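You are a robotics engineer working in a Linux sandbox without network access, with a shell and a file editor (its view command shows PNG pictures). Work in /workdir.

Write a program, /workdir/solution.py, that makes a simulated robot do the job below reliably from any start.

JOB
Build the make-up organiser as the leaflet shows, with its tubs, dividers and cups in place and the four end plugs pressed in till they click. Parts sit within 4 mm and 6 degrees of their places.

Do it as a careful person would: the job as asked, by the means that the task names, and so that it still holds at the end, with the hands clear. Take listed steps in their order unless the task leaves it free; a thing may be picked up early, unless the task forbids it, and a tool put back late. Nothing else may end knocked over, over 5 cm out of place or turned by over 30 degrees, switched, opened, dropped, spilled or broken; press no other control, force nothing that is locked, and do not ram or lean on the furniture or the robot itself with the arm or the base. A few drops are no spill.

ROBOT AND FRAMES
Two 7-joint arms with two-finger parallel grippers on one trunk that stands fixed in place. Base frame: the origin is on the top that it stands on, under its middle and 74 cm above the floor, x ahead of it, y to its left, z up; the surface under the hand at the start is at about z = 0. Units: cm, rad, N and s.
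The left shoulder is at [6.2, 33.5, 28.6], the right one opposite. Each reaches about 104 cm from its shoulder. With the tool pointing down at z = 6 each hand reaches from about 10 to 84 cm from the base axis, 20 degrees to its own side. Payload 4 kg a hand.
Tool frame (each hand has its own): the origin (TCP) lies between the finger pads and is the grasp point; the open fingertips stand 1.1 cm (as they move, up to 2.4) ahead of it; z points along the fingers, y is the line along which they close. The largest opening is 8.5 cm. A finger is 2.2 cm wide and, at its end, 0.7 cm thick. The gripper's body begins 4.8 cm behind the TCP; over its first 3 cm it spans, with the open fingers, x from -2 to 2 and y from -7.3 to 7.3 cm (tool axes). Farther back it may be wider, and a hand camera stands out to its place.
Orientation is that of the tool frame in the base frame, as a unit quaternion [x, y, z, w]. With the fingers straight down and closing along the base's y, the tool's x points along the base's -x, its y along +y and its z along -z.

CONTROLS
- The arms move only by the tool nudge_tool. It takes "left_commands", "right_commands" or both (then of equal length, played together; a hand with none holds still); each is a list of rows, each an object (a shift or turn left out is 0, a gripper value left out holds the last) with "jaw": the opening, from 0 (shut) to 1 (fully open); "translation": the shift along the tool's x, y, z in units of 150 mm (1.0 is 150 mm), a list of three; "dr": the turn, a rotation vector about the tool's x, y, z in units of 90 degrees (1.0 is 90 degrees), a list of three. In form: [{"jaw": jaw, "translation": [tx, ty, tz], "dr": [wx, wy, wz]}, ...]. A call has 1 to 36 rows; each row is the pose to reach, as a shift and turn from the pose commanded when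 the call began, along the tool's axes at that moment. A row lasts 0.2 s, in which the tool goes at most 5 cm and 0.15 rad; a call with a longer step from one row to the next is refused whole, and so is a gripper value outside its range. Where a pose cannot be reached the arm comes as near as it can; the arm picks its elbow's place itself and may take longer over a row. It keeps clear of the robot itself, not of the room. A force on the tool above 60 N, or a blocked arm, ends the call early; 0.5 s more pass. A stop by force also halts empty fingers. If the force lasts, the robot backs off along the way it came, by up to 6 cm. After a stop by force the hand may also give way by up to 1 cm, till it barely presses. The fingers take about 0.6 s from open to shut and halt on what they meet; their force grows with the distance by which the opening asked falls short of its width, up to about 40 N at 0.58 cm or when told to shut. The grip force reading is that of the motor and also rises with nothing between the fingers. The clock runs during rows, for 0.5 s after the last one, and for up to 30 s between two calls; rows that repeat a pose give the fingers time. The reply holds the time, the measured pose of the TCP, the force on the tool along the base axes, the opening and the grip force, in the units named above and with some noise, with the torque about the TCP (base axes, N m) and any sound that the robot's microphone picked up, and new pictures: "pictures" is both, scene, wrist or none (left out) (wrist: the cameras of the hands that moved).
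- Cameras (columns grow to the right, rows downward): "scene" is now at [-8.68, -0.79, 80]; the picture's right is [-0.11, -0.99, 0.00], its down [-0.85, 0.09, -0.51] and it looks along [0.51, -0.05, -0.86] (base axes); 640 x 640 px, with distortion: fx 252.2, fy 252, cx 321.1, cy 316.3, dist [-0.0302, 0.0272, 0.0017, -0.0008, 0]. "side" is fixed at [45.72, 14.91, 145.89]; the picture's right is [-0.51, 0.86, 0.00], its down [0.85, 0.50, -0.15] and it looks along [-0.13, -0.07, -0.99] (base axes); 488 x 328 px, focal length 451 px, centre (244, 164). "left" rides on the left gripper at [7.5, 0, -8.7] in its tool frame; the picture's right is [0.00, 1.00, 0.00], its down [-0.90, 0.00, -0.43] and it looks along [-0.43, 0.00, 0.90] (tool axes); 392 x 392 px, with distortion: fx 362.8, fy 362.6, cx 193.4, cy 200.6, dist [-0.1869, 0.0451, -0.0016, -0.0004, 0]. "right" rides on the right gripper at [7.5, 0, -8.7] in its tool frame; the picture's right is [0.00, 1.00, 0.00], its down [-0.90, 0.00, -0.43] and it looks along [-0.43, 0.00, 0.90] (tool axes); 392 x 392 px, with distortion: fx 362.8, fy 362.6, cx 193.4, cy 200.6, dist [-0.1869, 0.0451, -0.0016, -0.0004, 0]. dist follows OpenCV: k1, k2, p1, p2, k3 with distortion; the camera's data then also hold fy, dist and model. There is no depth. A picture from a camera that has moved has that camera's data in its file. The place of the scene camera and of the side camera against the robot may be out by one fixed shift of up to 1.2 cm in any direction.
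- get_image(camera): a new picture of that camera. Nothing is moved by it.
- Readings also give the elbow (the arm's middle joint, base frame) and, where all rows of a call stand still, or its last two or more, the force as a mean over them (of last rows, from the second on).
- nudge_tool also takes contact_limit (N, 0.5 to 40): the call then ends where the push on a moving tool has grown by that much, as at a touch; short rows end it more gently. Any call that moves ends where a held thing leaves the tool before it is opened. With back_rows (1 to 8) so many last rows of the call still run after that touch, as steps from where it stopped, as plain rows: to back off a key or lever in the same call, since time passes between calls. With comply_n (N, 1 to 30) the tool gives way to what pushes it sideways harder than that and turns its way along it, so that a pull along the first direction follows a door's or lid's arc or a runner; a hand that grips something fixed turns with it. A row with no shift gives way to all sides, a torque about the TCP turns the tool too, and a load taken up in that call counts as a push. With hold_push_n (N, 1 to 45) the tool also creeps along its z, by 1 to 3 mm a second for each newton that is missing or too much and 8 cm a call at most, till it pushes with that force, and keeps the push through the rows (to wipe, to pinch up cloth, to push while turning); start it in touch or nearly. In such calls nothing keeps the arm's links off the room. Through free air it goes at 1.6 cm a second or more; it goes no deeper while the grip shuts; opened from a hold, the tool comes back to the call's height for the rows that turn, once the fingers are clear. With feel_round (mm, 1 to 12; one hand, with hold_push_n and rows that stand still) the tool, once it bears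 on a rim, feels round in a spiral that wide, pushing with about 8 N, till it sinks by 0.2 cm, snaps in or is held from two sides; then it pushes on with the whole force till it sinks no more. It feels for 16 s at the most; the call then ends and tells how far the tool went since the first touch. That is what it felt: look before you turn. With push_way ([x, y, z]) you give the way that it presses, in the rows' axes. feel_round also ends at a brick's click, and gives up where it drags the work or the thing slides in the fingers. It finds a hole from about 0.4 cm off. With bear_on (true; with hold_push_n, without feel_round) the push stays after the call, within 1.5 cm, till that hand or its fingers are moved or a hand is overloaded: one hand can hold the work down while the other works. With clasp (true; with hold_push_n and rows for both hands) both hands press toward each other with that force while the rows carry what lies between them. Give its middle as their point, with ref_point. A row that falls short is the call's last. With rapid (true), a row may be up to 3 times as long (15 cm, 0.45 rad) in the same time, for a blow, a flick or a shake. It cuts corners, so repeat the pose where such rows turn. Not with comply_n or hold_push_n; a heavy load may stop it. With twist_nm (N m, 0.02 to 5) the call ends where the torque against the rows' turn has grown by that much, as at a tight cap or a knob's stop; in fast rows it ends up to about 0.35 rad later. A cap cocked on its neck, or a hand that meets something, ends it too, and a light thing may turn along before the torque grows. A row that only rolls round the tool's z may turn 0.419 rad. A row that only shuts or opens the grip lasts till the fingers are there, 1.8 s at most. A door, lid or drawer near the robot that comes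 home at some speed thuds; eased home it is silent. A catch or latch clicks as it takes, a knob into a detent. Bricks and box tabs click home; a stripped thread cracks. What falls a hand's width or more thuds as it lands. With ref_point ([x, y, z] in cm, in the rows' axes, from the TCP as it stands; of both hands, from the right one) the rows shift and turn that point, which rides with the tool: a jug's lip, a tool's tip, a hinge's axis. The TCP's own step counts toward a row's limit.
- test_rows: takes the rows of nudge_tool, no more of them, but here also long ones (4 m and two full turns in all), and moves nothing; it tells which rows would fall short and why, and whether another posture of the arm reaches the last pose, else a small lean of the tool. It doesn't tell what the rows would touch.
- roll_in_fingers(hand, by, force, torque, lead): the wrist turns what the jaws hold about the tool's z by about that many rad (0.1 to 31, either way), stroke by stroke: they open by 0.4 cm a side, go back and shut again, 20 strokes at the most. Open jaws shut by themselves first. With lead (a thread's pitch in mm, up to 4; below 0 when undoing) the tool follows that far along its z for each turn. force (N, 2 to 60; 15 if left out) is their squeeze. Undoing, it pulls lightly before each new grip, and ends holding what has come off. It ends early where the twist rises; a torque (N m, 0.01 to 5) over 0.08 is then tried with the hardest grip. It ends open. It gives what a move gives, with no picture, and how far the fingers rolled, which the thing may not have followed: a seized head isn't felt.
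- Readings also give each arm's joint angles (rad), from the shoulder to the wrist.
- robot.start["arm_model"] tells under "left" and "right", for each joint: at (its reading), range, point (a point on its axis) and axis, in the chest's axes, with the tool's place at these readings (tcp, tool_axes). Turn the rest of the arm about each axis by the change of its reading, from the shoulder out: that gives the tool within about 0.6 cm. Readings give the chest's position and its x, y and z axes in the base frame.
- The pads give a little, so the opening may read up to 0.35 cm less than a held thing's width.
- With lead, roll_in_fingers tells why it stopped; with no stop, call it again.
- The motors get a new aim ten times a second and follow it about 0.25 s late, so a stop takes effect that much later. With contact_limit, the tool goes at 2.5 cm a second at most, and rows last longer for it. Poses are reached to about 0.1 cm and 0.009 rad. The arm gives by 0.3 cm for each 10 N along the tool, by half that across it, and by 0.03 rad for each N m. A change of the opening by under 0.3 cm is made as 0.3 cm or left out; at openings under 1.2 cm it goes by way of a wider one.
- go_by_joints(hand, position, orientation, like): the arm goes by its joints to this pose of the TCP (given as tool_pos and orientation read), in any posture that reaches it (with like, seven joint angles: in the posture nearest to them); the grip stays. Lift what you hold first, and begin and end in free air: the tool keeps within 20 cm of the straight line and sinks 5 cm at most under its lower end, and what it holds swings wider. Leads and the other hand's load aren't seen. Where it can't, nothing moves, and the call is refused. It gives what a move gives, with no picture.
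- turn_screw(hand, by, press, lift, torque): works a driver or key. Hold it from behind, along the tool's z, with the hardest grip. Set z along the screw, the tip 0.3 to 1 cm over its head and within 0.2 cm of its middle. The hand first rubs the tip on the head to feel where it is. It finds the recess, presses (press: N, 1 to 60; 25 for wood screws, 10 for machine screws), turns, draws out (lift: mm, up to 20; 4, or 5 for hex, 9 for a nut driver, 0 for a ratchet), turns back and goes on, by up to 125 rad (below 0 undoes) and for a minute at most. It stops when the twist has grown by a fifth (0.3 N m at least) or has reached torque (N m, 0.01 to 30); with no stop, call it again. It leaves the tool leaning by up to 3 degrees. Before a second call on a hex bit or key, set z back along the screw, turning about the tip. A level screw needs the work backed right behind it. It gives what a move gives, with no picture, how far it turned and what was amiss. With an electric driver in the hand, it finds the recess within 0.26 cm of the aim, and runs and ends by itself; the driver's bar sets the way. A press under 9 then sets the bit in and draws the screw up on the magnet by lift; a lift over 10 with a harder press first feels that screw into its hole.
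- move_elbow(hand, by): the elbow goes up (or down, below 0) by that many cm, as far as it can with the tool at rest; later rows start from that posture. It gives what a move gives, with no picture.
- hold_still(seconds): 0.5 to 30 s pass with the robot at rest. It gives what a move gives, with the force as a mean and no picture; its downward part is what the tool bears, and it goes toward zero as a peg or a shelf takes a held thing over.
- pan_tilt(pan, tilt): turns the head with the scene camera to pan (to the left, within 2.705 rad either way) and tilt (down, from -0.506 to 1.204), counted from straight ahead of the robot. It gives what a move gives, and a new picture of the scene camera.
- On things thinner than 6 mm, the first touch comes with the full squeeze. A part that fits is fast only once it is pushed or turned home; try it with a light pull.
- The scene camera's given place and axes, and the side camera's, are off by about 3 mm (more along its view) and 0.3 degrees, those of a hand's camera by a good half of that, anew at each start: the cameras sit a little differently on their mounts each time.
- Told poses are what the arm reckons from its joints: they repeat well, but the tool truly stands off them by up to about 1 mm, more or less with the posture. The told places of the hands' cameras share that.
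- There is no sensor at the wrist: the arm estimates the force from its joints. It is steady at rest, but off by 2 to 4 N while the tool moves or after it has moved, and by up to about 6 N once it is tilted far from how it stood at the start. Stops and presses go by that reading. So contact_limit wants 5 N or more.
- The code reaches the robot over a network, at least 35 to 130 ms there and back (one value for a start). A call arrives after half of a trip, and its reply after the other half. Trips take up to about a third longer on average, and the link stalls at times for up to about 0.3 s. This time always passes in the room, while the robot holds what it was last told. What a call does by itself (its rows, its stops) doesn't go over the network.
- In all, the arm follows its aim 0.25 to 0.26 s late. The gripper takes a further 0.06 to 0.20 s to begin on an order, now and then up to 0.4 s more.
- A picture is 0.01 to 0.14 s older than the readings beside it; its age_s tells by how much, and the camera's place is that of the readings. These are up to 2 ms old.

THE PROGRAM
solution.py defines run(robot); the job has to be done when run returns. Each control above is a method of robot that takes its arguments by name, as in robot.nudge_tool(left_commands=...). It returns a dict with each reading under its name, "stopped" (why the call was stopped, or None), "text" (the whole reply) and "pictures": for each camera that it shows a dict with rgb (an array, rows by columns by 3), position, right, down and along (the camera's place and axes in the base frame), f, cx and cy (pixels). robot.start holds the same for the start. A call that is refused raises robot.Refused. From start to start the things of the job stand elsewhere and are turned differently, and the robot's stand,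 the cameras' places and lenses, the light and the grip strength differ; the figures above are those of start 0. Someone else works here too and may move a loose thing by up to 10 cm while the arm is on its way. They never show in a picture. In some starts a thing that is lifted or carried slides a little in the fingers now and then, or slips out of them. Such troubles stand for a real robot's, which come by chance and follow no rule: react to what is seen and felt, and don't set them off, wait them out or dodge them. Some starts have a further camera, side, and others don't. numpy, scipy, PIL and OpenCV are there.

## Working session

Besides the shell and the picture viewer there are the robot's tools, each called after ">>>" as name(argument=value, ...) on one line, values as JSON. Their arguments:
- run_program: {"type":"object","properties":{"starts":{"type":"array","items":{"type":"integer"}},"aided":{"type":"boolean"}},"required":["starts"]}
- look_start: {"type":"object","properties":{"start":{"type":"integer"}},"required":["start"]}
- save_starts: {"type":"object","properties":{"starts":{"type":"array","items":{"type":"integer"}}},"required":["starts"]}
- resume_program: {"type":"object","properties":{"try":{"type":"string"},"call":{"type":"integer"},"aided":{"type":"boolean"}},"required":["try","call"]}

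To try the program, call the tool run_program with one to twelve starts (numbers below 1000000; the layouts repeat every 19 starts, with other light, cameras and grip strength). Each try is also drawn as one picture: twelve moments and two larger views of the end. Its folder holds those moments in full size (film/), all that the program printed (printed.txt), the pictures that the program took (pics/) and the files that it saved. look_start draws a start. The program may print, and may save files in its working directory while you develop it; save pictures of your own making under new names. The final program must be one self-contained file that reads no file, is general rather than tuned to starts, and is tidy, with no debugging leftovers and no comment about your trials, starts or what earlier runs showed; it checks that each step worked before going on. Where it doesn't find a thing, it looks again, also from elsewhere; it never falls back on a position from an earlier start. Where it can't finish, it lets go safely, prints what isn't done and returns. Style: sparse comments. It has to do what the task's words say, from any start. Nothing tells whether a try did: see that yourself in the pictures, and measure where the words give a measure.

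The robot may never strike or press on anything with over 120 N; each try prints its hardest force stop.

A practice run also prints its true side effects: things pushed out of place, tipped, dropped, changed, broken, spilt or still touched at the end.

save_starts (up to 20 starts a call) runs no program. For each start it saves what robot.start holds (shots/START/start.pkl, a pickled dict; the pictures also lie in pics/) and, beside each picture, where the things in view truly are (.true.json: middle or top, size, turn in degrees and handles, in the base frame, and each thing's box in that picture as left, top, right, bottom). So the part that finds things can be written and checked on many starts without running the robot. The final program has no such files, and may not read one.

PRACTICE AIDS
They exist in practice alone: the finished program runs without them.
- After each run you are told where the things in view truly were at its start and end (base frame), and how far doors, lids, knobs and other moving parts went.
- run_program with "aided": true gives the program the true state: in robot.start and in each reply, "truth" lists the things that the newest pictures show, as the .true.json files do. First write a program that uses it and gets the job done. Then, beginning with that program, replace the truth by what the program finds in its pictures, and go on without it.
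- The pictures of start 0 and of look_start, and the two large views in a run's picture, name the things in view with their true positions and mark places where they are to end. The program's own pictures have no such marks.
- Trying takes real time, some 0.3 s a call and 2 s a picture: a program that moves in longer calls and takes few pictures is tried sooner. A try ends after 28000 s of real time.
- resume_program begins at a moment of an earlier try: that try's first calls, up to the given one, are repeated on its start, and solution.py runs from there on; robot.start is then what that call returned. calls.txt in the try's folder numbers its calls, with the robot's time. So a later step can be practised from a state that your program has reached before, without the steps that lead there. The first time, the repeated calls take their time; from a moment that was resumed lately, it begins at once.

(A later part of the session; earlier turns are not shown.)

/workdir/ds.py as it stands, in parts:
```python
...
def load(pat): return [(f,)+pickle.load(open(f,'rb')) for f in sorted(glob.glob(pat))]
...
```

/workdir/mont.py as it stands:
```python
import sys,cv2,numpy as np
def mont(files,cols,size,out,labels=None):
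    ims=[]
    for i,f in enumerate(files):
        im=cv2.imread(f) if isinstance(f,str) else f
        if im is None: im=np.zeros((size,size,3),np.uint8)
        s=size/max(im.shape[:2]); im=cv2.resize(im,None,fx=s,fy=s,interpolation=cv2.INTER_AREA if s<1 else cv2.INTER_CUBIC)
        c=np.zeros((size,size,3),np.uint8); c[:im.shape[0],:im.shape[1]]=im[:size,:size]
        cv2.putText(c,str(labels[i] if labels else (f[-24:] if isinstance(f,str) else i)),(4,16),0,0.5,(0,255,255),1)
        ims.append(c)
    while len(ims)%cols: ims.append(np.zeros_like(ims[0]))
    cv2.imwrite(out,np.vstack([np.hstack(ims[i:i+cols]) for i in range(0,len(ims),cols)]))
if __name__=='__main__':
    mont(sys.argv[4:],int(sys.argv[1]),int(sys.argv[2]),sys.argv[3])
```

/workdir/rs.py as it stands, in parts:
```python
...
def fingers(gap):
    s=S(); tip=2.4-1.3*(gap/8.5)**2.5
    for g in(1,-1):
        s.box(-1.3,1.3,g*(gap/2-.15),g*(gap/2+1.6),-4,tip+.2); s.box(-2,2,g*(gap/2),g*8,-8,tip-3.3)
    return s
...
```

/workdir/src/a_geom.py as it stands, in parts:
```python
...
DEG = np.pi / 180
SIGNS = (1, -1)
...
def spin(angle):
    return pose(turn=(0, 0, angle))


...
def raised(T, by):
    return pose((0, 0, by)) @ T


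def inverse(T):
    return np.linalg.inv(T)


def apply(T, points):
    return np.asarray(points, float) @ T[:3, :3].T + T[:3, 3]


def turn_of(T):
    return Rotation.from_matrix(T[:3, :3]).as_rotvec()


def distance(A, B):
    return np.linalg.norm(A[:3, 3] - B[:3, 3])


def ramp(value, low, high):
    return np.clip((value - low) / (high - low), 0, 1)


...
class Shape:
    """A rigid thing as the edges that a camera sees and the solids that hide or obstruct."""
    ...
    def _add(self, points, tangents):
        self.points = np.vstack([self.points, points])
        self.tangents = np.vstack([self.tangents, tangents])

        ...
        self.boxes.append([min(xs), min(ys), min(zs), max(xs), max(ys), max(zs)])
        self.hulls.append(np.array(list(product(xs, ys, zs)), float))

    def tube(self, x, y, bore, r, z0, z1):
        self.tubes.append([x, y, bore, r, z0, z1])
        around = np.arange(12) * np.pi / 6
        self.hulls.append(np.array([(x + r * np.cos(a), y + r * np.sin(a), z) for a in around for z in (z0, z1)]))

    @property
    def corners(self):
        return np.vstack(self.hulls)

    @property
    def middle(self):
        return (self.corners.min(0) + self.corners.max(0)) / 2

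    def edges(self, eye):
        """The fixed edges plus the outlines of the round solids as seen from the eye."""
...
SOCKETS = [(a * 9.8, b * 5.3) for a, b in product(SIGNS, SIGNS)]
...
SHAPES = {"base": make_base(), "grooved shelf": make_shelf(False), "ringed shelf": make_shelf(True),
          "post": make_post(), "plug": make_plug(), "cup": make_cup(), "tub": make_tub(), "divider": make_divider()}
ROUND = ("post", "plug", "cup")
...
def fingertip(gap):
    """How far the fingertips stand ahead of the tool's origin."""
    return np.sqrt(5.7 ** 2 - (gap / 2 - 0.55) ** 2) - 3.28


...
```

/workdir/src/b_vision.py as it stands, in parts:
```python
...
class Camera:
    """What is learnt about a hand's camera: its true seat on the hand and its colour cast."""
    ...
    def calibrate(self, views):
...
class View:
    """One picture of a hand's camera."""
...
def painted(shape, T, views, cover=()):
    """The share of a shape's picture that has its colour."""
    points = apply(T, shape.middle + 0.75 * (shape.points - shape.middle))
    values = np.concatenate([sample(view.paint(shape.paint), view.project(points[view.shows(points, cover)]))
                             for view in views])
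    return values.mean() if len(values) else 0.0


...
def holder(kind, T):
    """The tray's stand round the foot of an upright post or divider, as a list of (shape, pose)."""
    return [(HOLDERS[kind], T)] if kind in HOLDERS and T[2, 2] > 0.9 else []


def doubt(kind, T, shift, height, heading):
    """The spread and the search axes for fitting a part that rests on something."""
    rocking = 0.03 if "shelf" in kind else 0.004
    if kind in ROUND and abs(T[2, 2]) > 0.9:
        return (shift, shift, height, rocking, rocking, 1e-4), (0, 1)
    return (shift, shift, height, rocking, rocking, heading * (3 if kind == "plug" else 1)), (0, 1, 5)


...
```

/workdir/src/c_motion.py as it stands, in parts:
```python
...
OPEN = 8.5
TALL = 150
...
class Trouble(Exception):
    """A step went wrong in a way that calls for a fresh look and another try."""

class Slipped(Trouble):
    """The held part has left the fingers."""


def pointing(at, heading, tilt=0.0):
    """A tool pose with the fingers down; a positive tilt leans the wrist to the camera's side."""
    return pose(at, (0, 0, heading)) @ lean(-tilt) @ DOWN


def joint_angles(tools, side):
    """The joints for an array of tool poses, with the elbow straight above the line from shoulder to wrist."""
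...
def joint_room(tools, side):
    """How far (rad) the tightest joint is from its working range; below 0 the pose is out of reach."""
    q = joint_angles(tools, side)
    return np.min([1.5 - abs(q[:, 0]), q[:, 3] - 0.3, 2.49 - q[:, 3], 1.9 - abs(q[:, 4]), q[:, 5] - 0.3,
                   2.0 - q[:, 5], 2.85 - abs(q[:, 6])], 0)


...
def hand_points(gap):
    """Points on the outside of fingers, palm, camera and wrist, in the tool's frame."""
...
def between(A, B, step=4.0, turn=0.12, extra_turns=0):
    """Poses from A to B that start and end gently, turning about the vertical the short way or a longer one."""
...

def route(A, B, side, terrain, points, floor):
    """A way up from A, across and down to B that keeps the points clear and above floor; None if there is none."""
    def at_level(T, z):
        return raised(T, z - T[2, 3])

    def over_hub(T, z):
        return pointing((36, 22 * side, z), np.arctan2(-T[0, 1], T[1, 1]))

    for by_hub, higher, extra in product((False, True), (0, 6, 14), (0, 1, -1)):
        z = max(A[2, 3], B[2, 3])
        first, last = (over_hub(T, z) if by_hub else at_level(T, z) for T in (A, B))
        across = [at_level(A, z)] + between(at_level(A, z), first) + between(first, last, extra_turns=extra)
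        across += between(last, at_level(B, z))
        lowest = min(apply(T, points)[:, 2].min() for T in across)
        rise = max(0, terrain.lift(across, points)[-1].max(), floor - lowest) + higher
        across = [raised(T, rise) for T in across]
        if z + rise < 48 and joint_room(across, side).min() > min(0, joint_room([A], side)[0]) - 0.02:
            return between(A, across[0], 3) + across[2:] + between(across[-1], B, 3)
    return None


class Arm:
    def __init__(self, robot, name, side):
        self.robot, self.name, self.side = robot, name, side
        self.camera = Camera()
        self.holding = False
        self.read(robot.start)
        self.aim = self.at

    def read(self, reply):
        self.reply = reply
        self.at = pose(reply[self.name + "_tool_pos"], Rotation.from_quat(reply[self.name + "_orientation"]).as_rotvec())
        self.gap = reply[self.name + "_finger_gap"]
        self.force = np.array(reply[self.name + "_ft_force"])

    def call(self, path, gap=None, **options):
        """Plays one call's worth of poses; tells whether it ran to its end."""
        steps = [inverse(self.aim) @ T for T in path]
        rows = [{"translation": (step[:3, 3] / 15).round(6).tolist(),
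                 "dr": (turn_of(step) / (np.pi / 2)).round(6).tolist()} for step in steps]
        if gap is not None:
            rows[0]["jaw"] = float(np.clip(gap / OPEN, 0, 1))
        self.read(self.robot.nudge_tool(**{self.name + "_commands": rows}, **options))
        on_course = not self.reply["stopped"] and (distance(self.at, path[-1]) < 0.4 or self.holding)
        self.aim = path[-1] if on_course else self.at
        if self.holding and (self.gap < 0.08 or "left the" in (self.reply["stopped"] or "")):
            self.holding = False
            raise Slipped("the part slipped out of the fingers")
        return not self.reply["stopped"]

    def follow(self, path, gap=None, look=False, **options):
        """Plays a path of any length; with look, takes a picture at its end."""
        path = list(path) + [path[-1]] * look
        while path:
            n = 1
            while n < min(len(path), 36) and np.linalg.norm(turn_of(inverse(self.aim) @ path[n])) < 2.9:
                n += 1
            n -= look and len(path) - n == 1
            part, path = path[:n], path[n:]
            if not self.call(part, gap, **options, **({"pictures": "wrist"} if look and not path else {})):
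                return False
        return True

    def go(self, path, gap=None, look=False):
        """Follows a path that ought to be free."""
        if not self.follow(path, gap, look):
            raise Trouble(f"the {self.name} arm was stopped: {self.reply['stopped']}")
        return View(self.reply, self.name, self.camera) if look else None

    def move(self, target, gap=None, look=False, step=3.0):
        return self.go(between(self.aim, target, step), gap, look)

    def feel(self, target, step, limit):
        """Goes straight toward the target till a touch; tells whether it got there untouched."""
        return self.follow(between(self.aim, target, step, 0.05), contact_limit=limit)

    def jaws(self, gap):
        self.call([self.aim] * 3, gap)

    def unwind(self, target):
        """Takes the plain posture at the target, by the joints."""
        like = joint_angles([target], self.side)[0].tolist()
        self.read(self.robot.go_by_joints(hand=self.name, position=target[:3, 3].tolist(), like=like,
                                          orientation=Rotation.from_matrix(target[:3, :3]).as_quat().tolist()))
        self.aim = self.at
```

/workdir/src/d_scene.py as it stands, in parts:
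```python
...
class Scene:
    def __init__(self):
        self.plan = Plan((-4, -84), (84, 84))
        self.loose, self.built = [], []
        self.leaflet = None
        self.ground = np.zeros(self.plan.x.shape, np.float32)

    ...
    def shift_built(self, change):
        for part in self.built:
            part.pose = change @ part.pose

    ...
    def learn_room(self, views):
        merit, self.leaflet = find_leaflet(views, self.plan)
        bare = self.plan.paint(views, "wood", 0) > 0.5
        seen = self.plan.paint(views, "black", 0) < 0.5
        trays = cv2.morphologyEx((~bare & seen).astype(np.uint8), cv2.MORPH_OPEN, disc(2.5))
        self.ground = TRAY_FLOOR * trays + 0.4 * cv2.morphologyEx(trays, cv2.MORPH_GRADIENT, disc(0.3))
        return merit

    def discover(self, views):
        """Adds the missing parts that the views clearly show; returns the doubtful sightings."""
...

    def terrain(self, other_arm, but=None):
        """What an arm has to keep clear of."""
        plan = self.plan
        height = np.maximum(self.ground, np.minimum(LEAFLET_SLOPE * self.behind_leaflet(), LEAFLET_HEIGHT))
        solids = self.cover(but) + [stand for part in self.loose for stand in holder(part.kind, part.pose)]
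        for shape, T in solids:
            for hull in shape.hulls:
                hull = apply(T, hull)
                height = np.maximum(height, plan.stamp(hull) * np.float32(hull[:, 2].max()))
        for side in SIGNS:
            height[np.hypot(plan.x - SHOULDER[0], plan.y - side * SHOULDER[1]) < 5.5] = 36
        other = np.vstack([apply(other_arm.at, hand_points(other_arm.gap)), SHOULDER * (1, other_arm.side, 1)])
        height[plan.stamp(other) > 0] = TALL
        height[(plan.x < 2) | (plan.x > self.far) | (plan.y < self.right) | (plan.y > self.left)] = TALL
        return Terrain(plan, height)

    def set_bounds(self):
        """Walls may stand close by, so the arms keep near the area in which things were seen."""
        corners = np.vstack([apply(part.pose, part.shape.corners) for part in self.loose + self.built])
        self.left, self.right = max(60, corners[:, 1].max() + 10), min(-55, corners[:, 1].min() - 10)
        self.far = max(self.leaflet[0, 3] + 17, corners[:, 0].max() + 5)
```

```bash
cd /workdir && python3 - <<'E'
p='src/a_geom.py'; s=open(p).read()
s=s.replace('''    @property
    def corners(self):''','''    def include(self, other, shift):
        x, y, z = shift
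        self._add(other.points + shift, other.tangents)
        self.boxes += [np.add(box, (x, y, z, x, y, z)) for box in other.boxes]
        self.tubes += [np.add(tube, (x, y, 0, 0, z, z)) for tube in other.tubes]
        self.hulls += [hull + shift for hull in other.hulls]

    @property
    def corners(self):''')
open(p,'w').write(s)

p='src/c_motion.py'; s=open(p).read()
a=s.index('class Arm:')
s=s[:a]+'''class Arm:
    def __init__(self, robot, name, side):
        self.robot, self.name, self.side = robot, name, side
        self.camera = Camera()
        self.load, self.grip = None, None
        self.home = pointing((28, 42 * side, 37), np.pi)
        self.read(robot.start)
        self.aim = self.at

    def read(self, reply):
        self.reply = reply
        self.at = pose(reply[self.name + "_tool_pos"], Rotation.from_quat(reply[self.name + "_orientation"]).as_rotvec())
        self.gap = reply[self.name + "_finger_gap"]
        self.force = np.array(reply[self.name + "_ft_force"])

    def points(self, gap=None):
        """Points on the hand and on what it holds, in the tool's frame."""
        points = hand_points(self.gap if gap is None else gap)
        if self.load:
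            return np.vstack([points, apply(self.grip, np.vstack([self.load.shape.points, self.load.shape.corners]))])
        return points

    def call(self, path, gap=None, **options):
        """Plays one call's worth of poses; tells whether it ran to its end."""
        steps = [inverse(self.aim) @ T for T in path]
        rows = [{"translation": (step[:3, 3] / 15).round(6).tolist(),
                 "dr": (turn_of(step) / (np.pi / 2)).round(6).tolist()} for step in steps]
        if gap is not None:
            rows[0]["jaw"] = float(np.clip(gap / OPEN, 0, 1))
        self.read(self.robot.nudge_tool(**{self.name + "_commands": rows}, **options))
        stopped = self.reply["stopped"]
        self.aim = path[-1] if not stopped and distance(self.at, path[-1]) < 0.4 else self.at
        if self.load and "left the" in (stopped or ""):
            self.load = None
            raise Trouble("the part slipped out of the fingers")
        return not stopped

    def follow(self, path, gap=None, look=False, **options):
        """Plays a path of any length; with look, takes a picture at its end."""
        path = list(path) + [path[-1]] * 2 * look
        while path:
            n = 1
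            while n < min(len(path), 36) and np.linalg.norm(turn_of(inverse(self.aim) @ path[n])) < 2.9:
                n += 1
            part, path = path[:n], path[n:]
            if not self.call(part, gap, **options, **({"pictures": "wrist"} if look and not path else {})):
                return False
        return True

    def go(self, path, gap=None, look=False):
        """Follows a path that ought to be free."""
        if not self.follow(path, gap, look):
            raise Trouble(f"the {self.name} arm was stopped: {self.reply['stopped']}")
        return View(self.reply, self.name, self.camera) if look else None

    def move(self, target, gap=None, look=False, step=3.0):
        return self.go(between(self.aim, target, step), gap, look)

    def feel(self, target, step, limit):
        """Goes straight toward the target till a touch; tells whether it got there untouched."""
        return self.follow(between(self.aim, target, step, 0.05), contact_limit=limit)

    def jaws(self, gap):
        self.call([self.aim] * 3, gap)

    def unwind(self, target):
        """Takes the plain posture at the target, by the joints."""
        like = joint_angles([target], self.side)[0].tolist()
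        self.read(self.robot.go_by_joints(hand=self.name, position=target[:3, 3].tolist(), like=like,
                                          orientation=Rotation.from_matrix(target[:3, :3]).as_quat().tolist()))
        self.aim = self.at
'''
s=s.replace('''class Slipped(Trouble):
    """The held part has left the fingers."""


''','')
open(p,'w').write(s)

p='src/d_scene.py'; s=open(p).read()
s=s.replace("def terrain(self, other_arm, but=None):\n        \"\"\"What an arm has to keep clear of.\"\"\"","def terrain(self, other_arm, but=None):\n        \"\"\"What an arm has to keep clear of while the other one is at home.\"\"\"")
s=s.replace("apply(other_arm.at, hand_points(other_arm.gap))","apply(other_arm.home, other_arm.points())")
s=s.replace("        self.leaflet = None\n","        self.leaflet = pose((45, 0, 0))\n        self.left, self.right, self.far = 62, -58, 64\n")
open(p,'w').write(s)
E
cat > src/e_task.py <<'E'


# ---------------------------------------------------------------- the leaflet, and how parts are held

def pair(x, z):
    return [(x, 0, z), (-x, 0, z)]


def corners_at(z):
    return [(x, y, z) for x, y in SOCKETS]


# kind, what it goes on, its places there, how deep it enters
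STEPS = [("tub", "base", pair(4.07, 0.8), 0.2),
         ("post", "base", corners_at(0.8), 1.8),
         ("grooved shelf", "base", [(0, 0, 7.9)], 1.4),
         ("divider", "grooved shelf", pair(3.4, 1.8), 1.6),
         ("post", "grooved shelf", corners_at(1.8), 1.6),
         ("ringed shelf", "grooved shelf", [(0, 0, 8.9)], 1.4),
         ("plug", "ringed shelf", corners_at(2.2), 1.2),
         ("cup", "ringed shelf", pair(4.2, 1.8), 0.8)]

ALL_ROUND, ALONG_X, ALONG_Y = range(0, 360, 15), (0, 180), (90, 270)
RIM = (0.3, 1.45, [((0, s * 6.35, 3.4), ALONG_X) for s in SIGNS])
# width between the fingers, how far they reach below the top, and the points on the top with the tool's headings
HOLDS = {"post": (1.6, 2.8, [((0, 0, 8.5), ALL_ROUND)]),
         "plug": (2.5, 1.15, [((0, 0, 2.5), ALL_ROUND)]),
         "cup": (5.0, 2.6, [((0, 0, 6), ALL_ROUND)]),
         "tub": (0.25, 2.2, [((0, s * 4.37, 4), ALONG_X) for s in SIGNS] + [((s * 3.47, 0, 4), ALONG_Y) for s in SIGNS]),
         "divider": (0.36, 2.0, [((0, 0, 4.2), ALONG_Y)]),
         "grooved shelf": RIM, "ringed shelf": RIM}
TILTS = np.array([0, 15, -15, 25, -25, 35, -35]) * DEG
PLAY = 1.3
TRANSIT = 10.5


def grasps(kind):
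    """Poses of the tool in the frame of an upright part, one list for each tilt."""
    width, depth, sites = HOLDS[kind]
    for tilt in TILTS:
        bite = (depth / 2 - 0.9 * abs(np.sin(tilt))) / np.cos(tilt)
        yield [raised(pointing(top, heading * DEG, tilt), -depth / 2) @ pose((0, 0, bite - fingertip(width)))
               for top, headings in sites for heading in headings]


def turns(kind):
    """The turns about its upright axis after which a part looks the same."""
    return [spin(angle * DEG) for angle in (ALL_ROUND if kind in ROUND else ALONG_X)]


def strain(tools, arm, terrain, points):
    """Per tool pose, how awkward it is for the joints and how tight for the hand; inf where it won't do."""
    tools = np.array(tools)
    room = np.minimum(joint_room(tools, arm.side), joint_room(pose((0, 0, 8)) @ tools, arm.side))
    cost = np.where(room > 0, 2 * ramp(room, 0.4, 0) ** 2, np.inf)
    if (room > 0).any():
        lift = terrain.lift(tools[room > 0], points)
        cost[room > 0] += np.where(lift[0] > 0, np.inf, np.array([3, 1, 0.3]) @ ramp(lift[1:], 0, 2))
    return cost


class Seat:
    def __init__(self, kind, support, place, depth):
        self.kind, self.support, self.place, self.depth = kind, support, place, depth

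    @property
    def pose(self):
        return self.support.pose @ pose(self.place)


# ---------------------------------------------------------------- the work

SURVEY = [(30, 44), (48, 45), (46, 26), (42, 8), (28, 8), (30, 26)]


class Builder:
    def __init__(self, robot):
        self.arms = [Arm(robot, "left", 1), Arm(robot, "right", -1)]
        self.scene = Scene()

    def other(self, arm):
        return self.arms[arm is self.arms[0]]

    def terrain(self, arm, but=None):
        return self.scene.terrain(self.other(arm), but)

    def travel(self, arm, target, gap=None, look=False):
        other = self.other(arm)
        if distance(other.aim, other.home) > 1 and target is not arm.home:
            self.travel(other, other.home)
        path = route(arm.aim, target, arm.side, self.terrain(arm), arm.points(max(arm.gap, gap or 0)), TRANSIT)
        if path is None:
            raise Trouble(f"the {arm.name} arm finds no free way")
        return arm.go(path, gap, look)

    def wake(self):
        for arm in self.arms:
            arm.move(raised(arm.aim, 37 - arm.aim[2, 3]))
        for arm in self.arms:
            arm.unwind(pointing((34, 33 * arm.side, 37), np.pi))
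            arm.move(arm.home)

    def sweep(self):
        views = []
        for arm in self.arms:
            for x, y in SURVEY:
                T = pointing((x, (y - 3) * arm.side, 35), -arm.side * np.pi / 2, -25 * DEG)
                views.append(self.travel(arm, T, look=True))
        return views

    def survey(self):
        views = self.sweep()
        for arm in self.arms:
            arm.camera.calibrate([view for view in views if view.camera is arm.camera])
        self.scene.learn_room(views)
        self.scene.discover(views)
        self.scene.set_bounds()

    def viewpoint(self, arm, tool, part):
        """A pose turned like the tool from which the camera sees the whole part."""
        size = np.ptp(part.shape.corners, axis=0).max()
        tilt = np.arcsin(tool[2, 0])
        aside = np.clip(-tilt, (10 + 0.5 * size) * DEG, 26 * DEG)
        ray = tool[:3, :3] @ (-np.sin(aside), 0, np.cos(aside))
        start = pose(part.middle - apply(tool, MOUNT[:3, 3])) @ tool
        tools = np.array([pose(-reach * ray) @ start for reach in np.arange(14 + 0.7 * size, 45, 1.5)])
        points = arm.points(OPEN)
        good = (self.terrain(arm).lift(tools, points)[-1] < 0) & (joint_room(tools, arm.side) > 0) & (tools[:, 2, 3] > 12.5)
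        return tools[good.argmax()] if good.any() else raised(tool, 12)

    def choose(self, kind, seats):
        """The easiest way to bring a loose part to one of the seats: arm, part, grasp, seat and the part's turn there."""
        options = []
        points = hand_points(HOLDS[kind][0] + PLAY)
        for arm in self.arms:
            whole = self.terrain(arm)
            parts = [(part, self.terrain(arm, part)) for part in self.scene.loose if part.kind == kind]
            for tilt, group in zip(TILTS, grasps(kind)):
                picks = np.array([strain([part.pose @ G for G in group], arm, terrain, points) for part, terrain in parts])
                for seat in seats if np.isfinite(picks).any() else []:
                    for i in np.argsort(picks.min(0))[:1 if kind in ROUND else None]:
                        puts = strain([seat.pose @ turn @ group[i] for turn in turns(kind)], arm, whole, points)
                        cost = picks[:, i].min() + puts.min() + 3 * tilt ** 2 + 0.3 * (distance(arm.aim, arm.home) < 1)
                        options.append((cost, arm, parts[picks[:, i].argmin()][0], group[i], seat, turns(kind)[puts.argmin()]))
        cost, *job = min(options, key=lambda option: option[0], default=[np.inf])
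        if cost == np.inf:
            raise Trouble(f"no {kind} can be brought to its place")
        return job

    def locate(self, part, views, shift, height):
        """Measures where a loose part is."""
        cover = self.scene.cover(part) + holder(part.kind, part.pose)
        T, support = fit(part.shape, part.pose, views, *doubt(part.kind, part.pose, shift, height, shift / 12), cover=cover)
        if support * min(1, painted(part.shape, T, views, cover) / 0.7) < 0.4:
            raise Trouble(f"the {part.kind} isn't where it was")
        part.pose = T

    def pick(self, arm, part, grasp):
        width, depth, _ = HOLDS[part.kind]
        views = [self.travel(arm, self.viewpoint(arm, part.pose @ grasp, part), OPEN, True)]
        self.locate(part, views, 0.9, 0.15)
        views.append(self.travel(arm, raised(part.pose @ grasp, depth + 1.2), width + PLAY, True))
        self.locate(part, views, 0.3, 0.3)
        if not arm.feel(part.pose @ grasp, 0.45, 8):
            raise Trouble(f"the fingers met something at the {part.kind}")
        arm.jaws(0)
        if abs(arm.gap - width + 0.15) > 0.35:
            raise Trouble(f"the fingers missed the {part.kind}")
        self.scene.loose.remove(part)
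        arm.load, arm.grip = part, inverse(arm.at) @ part.pose
        arm.move(raised(arm.aim, 2.5), step=0.8)

    def check_grip(self, arm, view):
        """Measures how the part sits in the fingers."""
        shape, guess = arm.load.shape, view.tool @ arm.grip
        frame = view.tool @ pose((0, 0, fingertip(arm.gap) - 0.8))
        T, support = fit(shape, guess, [view], (0.15, 0.15, 0.06, 0.015, 0.01, 0.015), (0, 1), frame)
        arm.grip = inverse(view.tool) @ T

    def check_stack(self, arm, view, support, shift):
        """Measures where the part to build on is."""
        shape, cover = Shape(), [(arm.load.shape, view.tool @ arm.grip)] if arm.load else []
        for part in self.scene.built:
            place = apply(inverse(support.pose), part.pose[:3, 3])
            if part is support or (part.kind == "post" and place[2] > 0):
                shape.include(part.shape, place)
            else:
                cover.append((part.shape, part.pose))
        T, found = fit(shape, support.pose, [view], (shift, shift, 0.05, 0.002, 0.002, shift / 15), (0, 1, 5), cover=cover)
        self.scene.shift_built(T @ inverse(support.pose))

    def place(self, arm, seat, turn):
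        def target(height):
            return raised(seat.pose @ turn @ inverse(arm.grip), height)

        clear = self.terrain(arm).lift([target(0)], arm.points())[-1, 0]
        view = self.travel(arm, target(max(clear, TRANSIT - seat.pose[2, 3])), look=True)
        self.check_grip(arm, view)
        self.check_stack(arm, view, seat.support, 0.7)
        view = arm.move(target(seat.depth + 0.9), look=True, step=2)
        self.check_grip(arm, view)
        self.check_stack(arm, view, seat.support, 0.2)
        arm.follow(between(arm.aim, target(seat.depth + 0.4), 0.2) + between(target(seat.depth + 0.4), target(-0.5), 0.2), contact_limit=10)
        arm.load.pose = arm.at @ arm.grip
        self.note("gap to seat", (inverse(seat.pose) @ arm.load.pose)[:3, 3])

    def release(self, arm, seat):
        part, arm.load = arm.load, None
        arm.jaws(HOLDS[part.kind][0] + PLAY)
        part.pose = seat.pose
        self.scene.built.append(part)
        view = arm.move(raised(arm.aim, HOLDS[part.kind][1] + 3), look=True, step=1.5)
        self.check_stack(arm, view, seat.support, 0.2)
        T, found = fit(part.shape, part.pose, [view], *doubt(part.kind, part.pose, 0.4, 0.05, 0.04), cover=self.scene.cover(part))
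        self.note("seated", (inverse(seat.pose) @ T)[:3, 3], found)

    def open_seats(self, step):
        kind, on, places, depth = step
        support = next(part for part in self.scene.built if part.kind == on)
        seats = [Seat(kind, support, place, depth) for place in places]
        return [seat for seat in seats if all(distance(seat.pose, part.pose) > 0.5 for part in self.scene.built)]

    def build(self):
        for step in STEPS[self.step:]:
            while self.open_seats(step):
                self.fit_one(step)
            self.step += 1

    def fit_one(self, step):
        arm, part, grasp, seat, turn = self.choose(step[0], self.open_seats(step))
        self.pick(arm, part, grasp)
        self.place(arm, seat, turn)
        self.release(arm, seat)

    step = 0


def run(robot):
    builder = Builder(robot)
    builder.wake()
    builder.survey()
    builder.build()
E
cat > devtail.py <<'E'


# ================================================================ dev only
import pickle, time, base64, zlib, traceback, sys, io
np.set_printoptions(precision=2, suppress=True, linewidth=200)
class Dev:
    calls = 0; views = 0; log = open('log.txt', 'w'); t0 = time.time(); robot = None
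def say(*a):
    print(*a, file=Dev.log, flush=True)
class Spy:
    def __init__(s, robot): s._r = robot; s.start = robot.start; s.Refused = robot.Refused
    def __getattr__(s, name):
        def f(**kw):
            Dev.calls += 1
            try: r = getattr(s._r, name)(**kw)
            except s._r.Refused as e:
                say('  #%d %s REFUSED %s' % (Dev.calls, name, e)); raise
            h = kw.get('hand') or ('left' if 'left_commands' in kw else 'right')
            opts = {k: v for k, v in kw.items() if not k.endswith('commands') and k not in ('pictures', 'hand', 'position', 'orientation', 'like')}
            extra = {k: v for k, v in r.items() if not k.startswith(('left_', 'right_', 'chest', 'head')) and k not in ('t', 'text', 'pictures', 'truth') and v}
            say('  #%d %.0f/%.0fs %s %s n%d %s at %s F %s gap %.2f %s' % (Dev.calls, r['t'], time.time() - Dev.t0, name[:5], h[0], len(kw.get(h + '_commands', [])), opts or '', np.array(r[h + '_tool_pos']), np.array(r[h + '_ft_force']).round(0), r[h + '_finger_gap'], extra or ''))
            Dev.last = r
            return r
        return f
_view_init = View.__init__
def _vi(self, reply, hand, camera, *a):
    _view_init(self, reply, hand, camera, *a); self.n = Dev.calls
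    p = dict(reply['pictures'][hand])
    pickle.dump((p, {k: v for k, v in reply.items() if k != 'pictures'}, hand, camera.mount, camera.cast), open('x%03d.pkl' % Dev.calls, 'wb'))
View.__init__ = _vi
_fit = fit
Dev.fits = []
def fit(shape, guess, views, spread, search=(), frame=None, cover=()):
    T, s = _fit(shape, guess, views, spread, search, frame, cover)
    who = sys._getframe(1).f_code.co_name
    if who not in ('settle', 'seat_by_fingers'):
        F = pose(apply(guess, shape.middle)) if frame is None else frame
        D = inverse(F) @ T @ inverse(guess) @ F
        say('    fit%d %s v%s d %s r %s s %.2f at %s' % (len(Dev.fits), who, [v.n for v in views], D[:3, 3], (turn_of(D) / DEG).round(1), s, T[:3, 3]))
        Dev.fits.append(([v.n for v in views], dict(shape.__dict__), guess, T, [(dict(c.__dict__), U) for c, U in cover or []]))
    return T, s
def _note(self, *a):
    say('   ', *a)
Builder.note = _note
class Pick(pickle.Pickler):
    def persistent_id(s, o):
        if isinstance(o, Spy): return 'robot'
        if isinstance(o, type) and o.__name__ in globals() and globals()[o.__name__] is o and o.__name__ != 'Rotation': return 'class ' + o.__name__
        if isinstance(o, Shape):
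            for k in SHAPES:
                if SHAPES[k] is o: return 'shape ' + k
        if isinstance(o, dict) and 'pictures' in o: return 'reply'
class Unpick(pickle.Unpickler):
    def persistent_load(s, i):
        return Dev.robot if i == 'robot' else Dev.robot.start if i == 'reply' else globals()[i[6:]] if i.startswith('class') else SHAPES[i[6:]]
def save_state(b):
    f = io.BytesIO(); Pick(f).dump(b); open('state%03d.bin' % Dev.calls, 'wb').write(zlib.compress(f.getvalue()))
_fit_one = Builder.fit_one
def _fo(self, step):
    save_state(self); say('== %s after call %d' % (step[0], Dev.calls)); return _fit_one(self, step)
Builder.fit_one = _fo
_choose = Builder.choose
def _ch(self, *a):
    job = _choose(self, *a); arm, part, G = job[:3]
    say('   job', arm.name, part.kind, part.pose[:3, 3], 'tilt %.0f' % (np.arcsin(G[2, 0]) / DEG), 'seat', job[3].place); return job
Builder.choose = _ch
_discover = Scene.discover
def _di(self, *a):
    r = _discover(self, *a)
    say('   found', ' '.join('%s%d%s' % (p.kind[:3], 100 * p.score, p.middle.round(1)) for p in self.built[:1] + self.loose), 'DOUBT', ' '.join('%s%d%s' % (p.kind[:3], 100 * p.score, p.middle.round(1)) for p in r[:6])); return r
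Scene.discover = _di
_run = run
def run(robot):
    Dev.robot = Spy(robot); Dev.t0 = time.time()
    try:
        if RESUME:
            Dev.calls = RESUME[0]
            b = Unpick(io.BytesIO(zlib.decompress(base64.b64decode(RESUME[1])))).load()
            (globals().get('experiment') or Builder.build)(b)
        else:
            _run(Dev.robot)
    except Exception:
        say(traceback.format_exc()); print(traceback.format_exc()[-600:])
    pickle.dump(Dev.fits, open('fits.pkl', 'wb'))
    print('calls', Dev.calls, 'real %.0f s' % (time.time() - Dev.t0))
E
cat > mk.py <<'E'
"""mk.py [final] | [RUN CALL [experiment.py]]"""
import sys,glob,base64
src=''.join(open(f).read() for f in sorted(glob.glob('/workdir/src/*.py')))
if sys.argv[1:]!=['final']:
    res=None
    if sys.argv[1:]: res=(int(sys.argv[2]),base64.b64encode(open('/workdir/runs/%s/state%03d.bin'%(sys.argv[1],int(sys.argv[2])),'rb').read()).decode())
    src+=open('/workdir/devtail.py').read()+'\nRESUME = %r\n'%(res,)
    if sys.argv[3:]: src+=open(sys.argv[3]).read()
compile(src,'solution.py','exec')
open('/workdir/solution.py','w').write(src)
E
cat > t3.py <<'E'
from dev import *
class R:
    start={h+k:v for h in('left','right') for k,v in(('_tool_pos',[0,0,0]),('_orientation',[0,0,0,1]),('_finger_gap',8.5),('_ft_force',[0,0,0]))}
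for s in map(int,sys.argv[1:]):
    b=Builder(R); b.scene=pickle.load(open(f'v/scene{s}.pkl','rb')); b.scene.set_bounds(); o=str(s); t=time.time()
    for a in b.arms: a.aim=a.home
    a=b.arms[0]
    def fake(path,gap=None,look=False,a=None):
        a.aim=path[-1]; a.gap=gap or a.gap; a.n=getattr(a,'n',0)+len(path)
    for a in b.arms: a.go=lambda p,g=None,l=False,a=a: fake(p,g,l,a)
    try:
      b.sweep()
      for step in STEPS:
        while b.open_seats(step):
            arm,part,G,seat,turn=b.choose(step[0],b.open_seats(step)); w=HOLDS[part.kind][0]
            o+=' %s%s%d'%(part.kind[:2],arm.name[0].upper(),round(np.arcsin(G[2,0])/DEG))
            b.travel(arm,b.viewpoint(arm,part.pose@G,part),OPEN); b.travel(arm,raised(part.pose@G,3),w+PLAY)
            b.scene.loose.remove(part); arm.load,arm.grip=part,inverse(G); arm.gap=w
            T=seat.pose@turn@G; b.travel(arm,raised(T,max(b.terrain(arm).lift([T],arm.points())[-1,0],TRANSIT-seat.pose[2,3])))
            arm.load=None; part.pose=seat.pose; b.scene.built.append(part); arm.aim=raised(T,5)
    except Trouble as e: o+=' !!'+str(e)
    print(o,'rows',sum(a.n for a in b.arms),'%.0fs'%(time.time()-t),flush=True)
E
(python3 t3.py 0 1 2 3 4 5 6 7 8 9 > v/a.txt 2>&1 &  python3 t3.py 10 11 12 13 14 15 16 17 18 > v/b.txt 2>&1; wait); cat v/a.txt v/b.txt
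```

```text
0 tuR-15 tuL-15 poL-15 poL-15 poR15 !!the left arm finds no free way rows 405 7s
1 tuR-25 tuL-15 poL0 poL0 !!the left arm finds no free way rows 425 6s
2 tuL-15 tuR-35 poL-15 poL-15 !!the left arm finds no free way rows 443 6s
3 tuR-25 tuL-25 !!the right arm finds no free way rows 236 2s
4 tuR-25 tuL-25 poL-25 poL-25 poR-25 poR-25 grL-15 !!the right arm finds no free way rows 559 9s
5 tuR-15 tuL-15 poL-15 poL-15 !!the left arm finds no free way rows 393 6s
6 tuL-15 tuR-25 poL-15 poL-15 poL-25 poL-25 grL0 diL-15 diL-25 !!the left arm finds no free way rows 803 11s
7 tuL-15 tuR-25 poR-15 poR-15 poL0 !!the right arm finds no free way rows 403 7s
8 tuR-25 tuL-25 poR-15 !!the right arm finds no free way rows 352 4s
9 tuL-15 tuR-25 poL-15 !!the right arm finds no free way rows 329 4s
10 tuR-25 tuL-25 !!the right arm finds no free way rows 235 2s
11 tuR-25 tuL-25 poL-25 poL-25 poR-15 poR-25 grL0 diL-15 !!the left arm finds no free way rows 686 10s
12 tuL-25 tuR-25 !!the right arm finds no free way rows 275 2s
13 tuL-15 tuR-15 poR-15 poR-15 poL0 !!the left arm finds no free way rows 437 8s
14 tuL-15 tuR-15 poR-15 poR-15 poL0 !!the right arm finds no free way rows 406 8s
15 tuL-15 tuR-25 poL0 !!the left arm finds no free way rows 371 5s
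16 tuR-15 tuL-25 !!the left arm finds no free way rows 258 2s
17 tuL-15 tuR-35 !!the right arm finds no free way rows 267 3s
18 tuL-15 tuR-15 poL-15 poL-15 !!the left arm finds no free way rows 466 7s
```

```bash
cd /workdir && cat >> t3.py <<'E'
E
sed -i 's/^for s in map/_route=route\ndef route2(A,B,side,terrain,points,floor):\n    r=_route(A,B,side,terrain,points,floor)\n    if r is None:\n        print("A",A[:3,3],joint_angles([A],side)[0],terrain.lift([A],points)[:,0],"\\nB",B[:3,3],joint_angles([B],side)[0],terrain.lift([B],points)[:,0])\n    return r\nimport dev; dev.route=route2\nfor s in map/' t3.py; python3 t3.py 3 10 12 15 16
```

```text
A [33.69  5.5  10.17] [1.09 0.87 0.   1.3  0.23 1.36 0.46] [-2.59 -2.36 -2.01 -1.41] 
B [ 28. -42.  37.] [-0.39 -0.18  0.    1.82 -0.    1.51  0.39] [-33.57 -33.35 -33.   -31.67]
3 tuR-25 tuL-25 !!the right arm finds no free way rows 236 2s
A [35.3   7.55 10.09] [1.07 0.94 0.   1.15 0.2  1.45 0.43] [-2.59 -2.36 -2.01 -1.41] 
B [ 28. -42.  37.] [-0.39 -0.18  0.    1.82 -0.    1.51  0.39] [-33.57 -33.35 -32.32 -29.43]
10 tuR-25 tuL-25 !!the right arm finds no free way rows 235 2s
A [ 28. -42.  37.] [-0.39 -0.18  0.    1.82 -0.    1.51  0.39] [-32.   -31.78 -31.43 -30.83] 
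B [ 26.86 -37.44  16.17] [-0.72  0.2   0.    2.32 -0.43  0.94 -0.6 ] [-11.82 -11.6  104.69 108.01]
12 tuL-25 tuR-25 !!the right arm finds no free way rows 275 2s
A [ 29.4  -20.94  15.05] [1.16 0.79 0.   1.18 0.   1.17 1.19] [-9.43 -9.2  -8.85 -8.25] 
B [ 27.5  -22.84  11.5 ] [1.2  0.85 0.   1.18 0.   1.11 1.15] [ -8.08  -7.86  -4.79 132.31]
15 tuL-15 tuR-25 poL0 !!the left arm finds no free way rows 371 5s
A [28. 42. 37.] [-0.39 -0.18  0.    1.82 -0.    1.51  0.39] [-35.32 -34.01 -32.36 -29.56] 
B [32.36 38.98 16.43] [-0.62  0.31  0.    2.14 -0.41  1.01 -0.64] [-13.95 -13.3  -11.59 105.1 ]
16 tuR-15 tuL-25 !!the left arm finds no free way rows 258 2s
```

```bash
cd /workdir && python3 - <<'E'
p='src/c_motion.py'; s=open(p).read()
a=s.index('def route('); b=s.index('class Arm:')
s=s[:a]+'''def arch(across, terrain, points, floor):
    """The poses raised to an arch over whatever lies under them, and over the floor."""
    z = np.array([T[2, 3] for T in across])
    lifts = terrain.lift(across, points)
    lift = np.where(lifts < TALL / 2, lifts, -np.inf).max(0)
    lift[lifts[0] >= TALL / 2] = TALL
    need = z + np.maximum(np.maximum(lift, 0), [floor - apply(T, points)[:, 2].min() for T in across])
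    need = np.minimum(np.maximum.accumulate(need), np.maximum.accumulate(need[::-1])[::-1])
    rows = np.arange(len(z))
    need = (need - 2 * abs(rows - rows[:, None])).max(1)
    return [raised(T, by) for T, by in zip(across, need - z)]


def route(A, B, side, terrain, points, floor):
    """A way up from A, across and down to B that keeps the points clear; None if there is none."""
    def over_hub(T):
        return pointing((36, 22 * side, T[2, 3]), np.arctan2(-T[0, 1], T[1, 1]))

    room = min(0, *joint_room([A, B], side)) - 0.02
    for by_hub, higher, extra in product((False, True), (0, 6, 14), (0, 1, -1)):
        if by_hub:
            first, last = over_hub(A), over_hub(B)
            across = between(A, first) + between(first, last, extra_turns=extra) + between(last, B)
        else:
            across = between(A, B, extra_turns=extra)
        across = arch([A] + across, terrain, points, floor + higher)
        if max(T[2, 3] for T in across) < 50 and joint_room(across, side).min() > room:
            return between(A, across[0], 3) + across[1:] + between(across[-1], B, 3)
    return None


'''+s[b:]
open(p,'w').write(s)
p='src/e_task.py'; s=open(p).read()
s=s.replace('''                picks = np.array([strain([part.pose @ G for G in group], arm, terrain, points) for part, terrain in parts])
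''','''                picks = np.array([strain([part.pose @ G for G in group], arm, terrain, points)
                                  + 4 * ramp(-arm.side * part.middle[1], 0, 25) for part, terrain in parts])
''')
open(p,'w').write(s)
E
(python3 t3.py 0 1 2 3 4 5 6 7 8 9 > v/a.txt 2>&1 &  python3 t3.py 10 11 12 13 14 15 16 17 18 > v/b.txt 2>&1; wait); cat v/a.txt v/b.txt
```

```text
0 tuR-15 tuL-15 poL-15 poL-15 poL-15 poL-25 grL0 diL-15 diR-15 poR-15 poR-15 poR-25 poR-25 riR0 plR-15 plR-25 plL0 plL-25 cuL0 cuR0 rows 1153 20s
1 tuR-25 tuL-15 poL-15 poL-15 poL-25 poL-25 grL0 diL-25 diR-15 poR-15 poR-15 poR-25 poR-25 riR-15 plR-15 plL-25 plL-35 plL-35 cuR-15 cuL0 rows 1502 21s
2 tuL-15 tuR-35 poR-25 poR-25 poL-15 poL-25 grL0 diR-25 diL-35 poL-25 poL-25 poR-25 poR-35 riR0 plR-15 plR-25 plL-25 plL-35 cuL-15 cuR0 rows 1240 19s
3 tuR-25 tuL-25 poL-25 poL-25 poR-25 poR-25 grL-15 diR-25 diR-15 poR-35 poR-35 poL-25 poL-25 riR-15 plR-15 plR-15 plL-15 plL-35 cuL-15 cuR15 rows 1324 20s
4 tuR-25 tuL-25 poL-25 poL-25 poR-25 poR-25 grL-15 diL-25 diR-25 poR-25 poR-35 poL-35 poL-35 riR0 plR-15 plL-15 plL-25 plR-25 cuR-15 cuL15 rows 1384 19s
5 tuR-15 tuL-15 poL-15 poL-15 poR-15 poR-15 grL0 diL-15 diR-15 poR-25 poR-25 poL-25 poL-25 riR0 plR-15 plR-15 plL-15 plL-15 cuL0 cuR0 rows 1150 20s
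6 tuL-15 tuR-25 poR-25 poR-25 poL-25 poL-25 grL0 diR-25 diL-25 poL-35 poL-35 poR-35 poR-35 riR-15 plR-25 plL-35 plL-35 plL-25 cuL-15 cuR-15 rows 1421 19s
7 tuL-15 tuR-25 poR-15 poR-15 poR-25 poR-25 grL0 diR-15 diL-15 poL-15 poL-15 poL-15 poL-15 riR0 plR-15 plL-15 plL-15 !!no plug can be brought to its place rows 1151 18s
8 tuR-25 tuL-25 poL-25 poR-25 poR-25 poR-35 grL0 diL-25 diR-25 poR-35 poL-35 poL-35 !!no post can be brought to its place rows 717 12s
9 tuL-15 tuR-25 poR-15 poR-15 poL-15 poL-15 grL0 diL-25 diR-15 poR-25 poR-25 poL-25 poL-25 riR0 plR-15 plR-25 plL-25 plL-35 cuL-15 cuR0 rows 1407 19s
10 tuR-25 tuL-25 poL-25 poL-25 poR-25 poR-25 grL0 diL-25 diR-25 poR-35 poR-25 poL-35 poL-35 riR-15 plR-15 plR-15 plL-25 plL-25 cuR-15 cuL-15 rows 1323 20s
11 tuR-25 tuL-25 poL-25 poL-25 poR-15 poR-25 grL0 diR-25 diL-25 poL-35 poL-35 poR-35 poR-25 riR0 plR-15 plL-15 plL-25 plR-25 cuR-15 cuL-15 rows 1251 21s
12 tuL-25 tuR-25 poR-25 poR-25 poL-25 poL-25 grL0 diL-25 diR-25 poR-25 poR-35 poL-25 poL-35 riR0 plR-15 plR-15 plL-15 plL-25 cuL-15 cuR-15 rows 1186 19s
13 tuL-15 tuR-15 poR-15 poR-15 poL-15 poL-15 grL0 diL-15 diR-15 poR-25 poR-25 poL-15 poL-25 riR-15 plR-15 plR-25 plL-25 plL-35 cuR0 cuL-15 rows 1595 20s
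14 tuL-15 tuR-15 poR-15 poR-15 poL-15 poL-15 grL0 diL-15 diR-15 poR-25 poR-25 poL-15 poL-25 riR0 plR-15 plL-15 plR-25 plL-25 cuL-15 cuR0 rows 1474 19s
15 tuL-15 tuR-25 poR-15 poR-25 poL-15 poL-15 grL0 diL-25 diR-25 poR-25 poR-25 poL-25 poL-25 riR0 plR-15 plL-15 plL-35 plR-25 cuR-15 cuL-15 rows 1234 20s
16 tuR-15 tuL-25 poL-15 poL-15 poR-15 poR-15 grL0 diL-15 diR-15 poR-15 poR-25 poL-25 poL-25 riR0 plR-15 plR-15 plL-15 plL-15 cuL-15 cuR15 rows 1139 19s
17 tuL-15 tuR-35 poR-15 poR-25 poL-15 poL-15 grL0 diL-25 diR-15 poR-25 poR-25 poL-25 poL-25 riR0 plR-15 plR-15 plL-15 plL-15 cuL-15 cuR0 rows 1311 20s
18 tuL-15 tuR-15 poL-15 poL-15 poL-25 poL-25 grL-15 diL-25 diR-15 poR-25 poR-25 poR-35 poR-35 riR0 plL-15 plR-15 plR-15 plL-25 cuL-15 cuR-15 rows 1404 20s
```

```bash
cd /workdir && python3 mk.py && wc -l solution.py
```

```text
1239 solution.py
```

>>> run_program(starts=[0], aided=true)

```text
start 0: the program ran to its end; ended at 431 s after 139 calls; force stops 0; side effects: mr post5 on the floor; picture: runs/008_start0/film.png
truly, at the start (base frame, cm): rack base middle [31.6, -8.3, 1.3], turned 10.0 degrees; grooved shelf middle [51.6, 29.5, 2.0], turned -8.0 degrees; ringed shelf middle [45.4, -40.7, 2.2], turned -94.0 degrees; rack post middle [27.5, 22.1, 4.8], turned -90.0 degrees; rack post middle [27.5, 26.9, 4.8], turned -90.0 degrees; rack post middle [33.1, 22.2, 4.8], turned -90.0 degrees; rack post middle [33.1, 27.0, 4.8], turned -90.0 degrees; little tub middle [30.2, 33.6, 2.5], turned -90.0 degrees; brush cup middle [47.9, 10.3, 3.5], turned -90.0 degrees; shelf divider middle [30.3, 16.4, 2.6], turned -90.0 degrees; rack post middle [27.3, -35.2, 4.8], turned -93.0 degrees; rack post middle [27.0, -40.0, 4.8], turned -93.0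 degrees; rack post middle [32.9, -35.5, 4.8], turned -93.0 degrees; rack post middle [32.6, -40.3, 4.8], turned -93.0 degrees; little tub middle [29.4, -46.8, 2.5], turned -94.0 degrees; brush cup middle [48.3, -24.5, 3.5], turned -94.0 degrees
truly, at the end (base frame, cm): rack base middle [31.6, -8.3, 1.3], turned 10.0 degrees; grooved shelf middle [31.6, -8.2, 9.6], turned -170.0 degrees; ringed shelf middle [45.3, -40.7, 2.2], turned -94.0 degrees; rack post middle [21.1, -4.8, 5.1], turned -80.0 degrees; rack post middle [22.9, -15.2, 5.1], turned -79.0 degrees; rack post middle [40.4, -1.3, 5.1], turned -80.0 degrees; rack post middle [42.2, -11.7, 5.1], turned -80.0 degrees; little tub middle [27.8, -8.9, 3.1], turned -169.0 degrees; brush cup middle [47.9, 10.3, 3.5], turned -90.0 degrees; shelf divider middle [35.0, -7.6, 11.8], turned -170.0 degrees; rack post middle [27.3, -35.2, 4.8], turned -93.0 degrees; rack post middle [16.1, -20.8, 0.8], turned -31.0 degrees; rack post middle [42.2, -11.7, 14.0], turned -84.0 degrees; rack post middle [40.4, -1.3, 14.0], turned -90.0 degrees; little tub middle [35.6, -7.6, 3.1], turned 9.0 degrees; brush cup middle [48.3, -24.5, 3.5], turned -94.0 degrees
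 1003, in travel
    return arm.go(path, gap, look)
           ~~~~~~^^^^^^^^^^^^^^^^^
  File "solution.py", line 794, in go
    if not self.follow(path, gap, look):
           ~~~~~~~~~~~^^^^^^^^^^^^^^^^^
  File "solution.py", line 788, in follow
    if not self.call(part, gap, **options, **({"pictures": "wrist"} if look and not path else {})):
           ~~~~~~~~~^^^^^^^^^^^^^^^^^^^^^^^^^^^^^^^^^^^^^^^^^^^^^^^^^^^^^^^^^^^^^^^^^^^^^^^^^^^^^^
  File "solution.py", line 777, in call
    raise Trouble("the part slipped out of the fingers")
<run_path>.Trouble: the part slipped out of the fingers

calls 139 real 524 s
```

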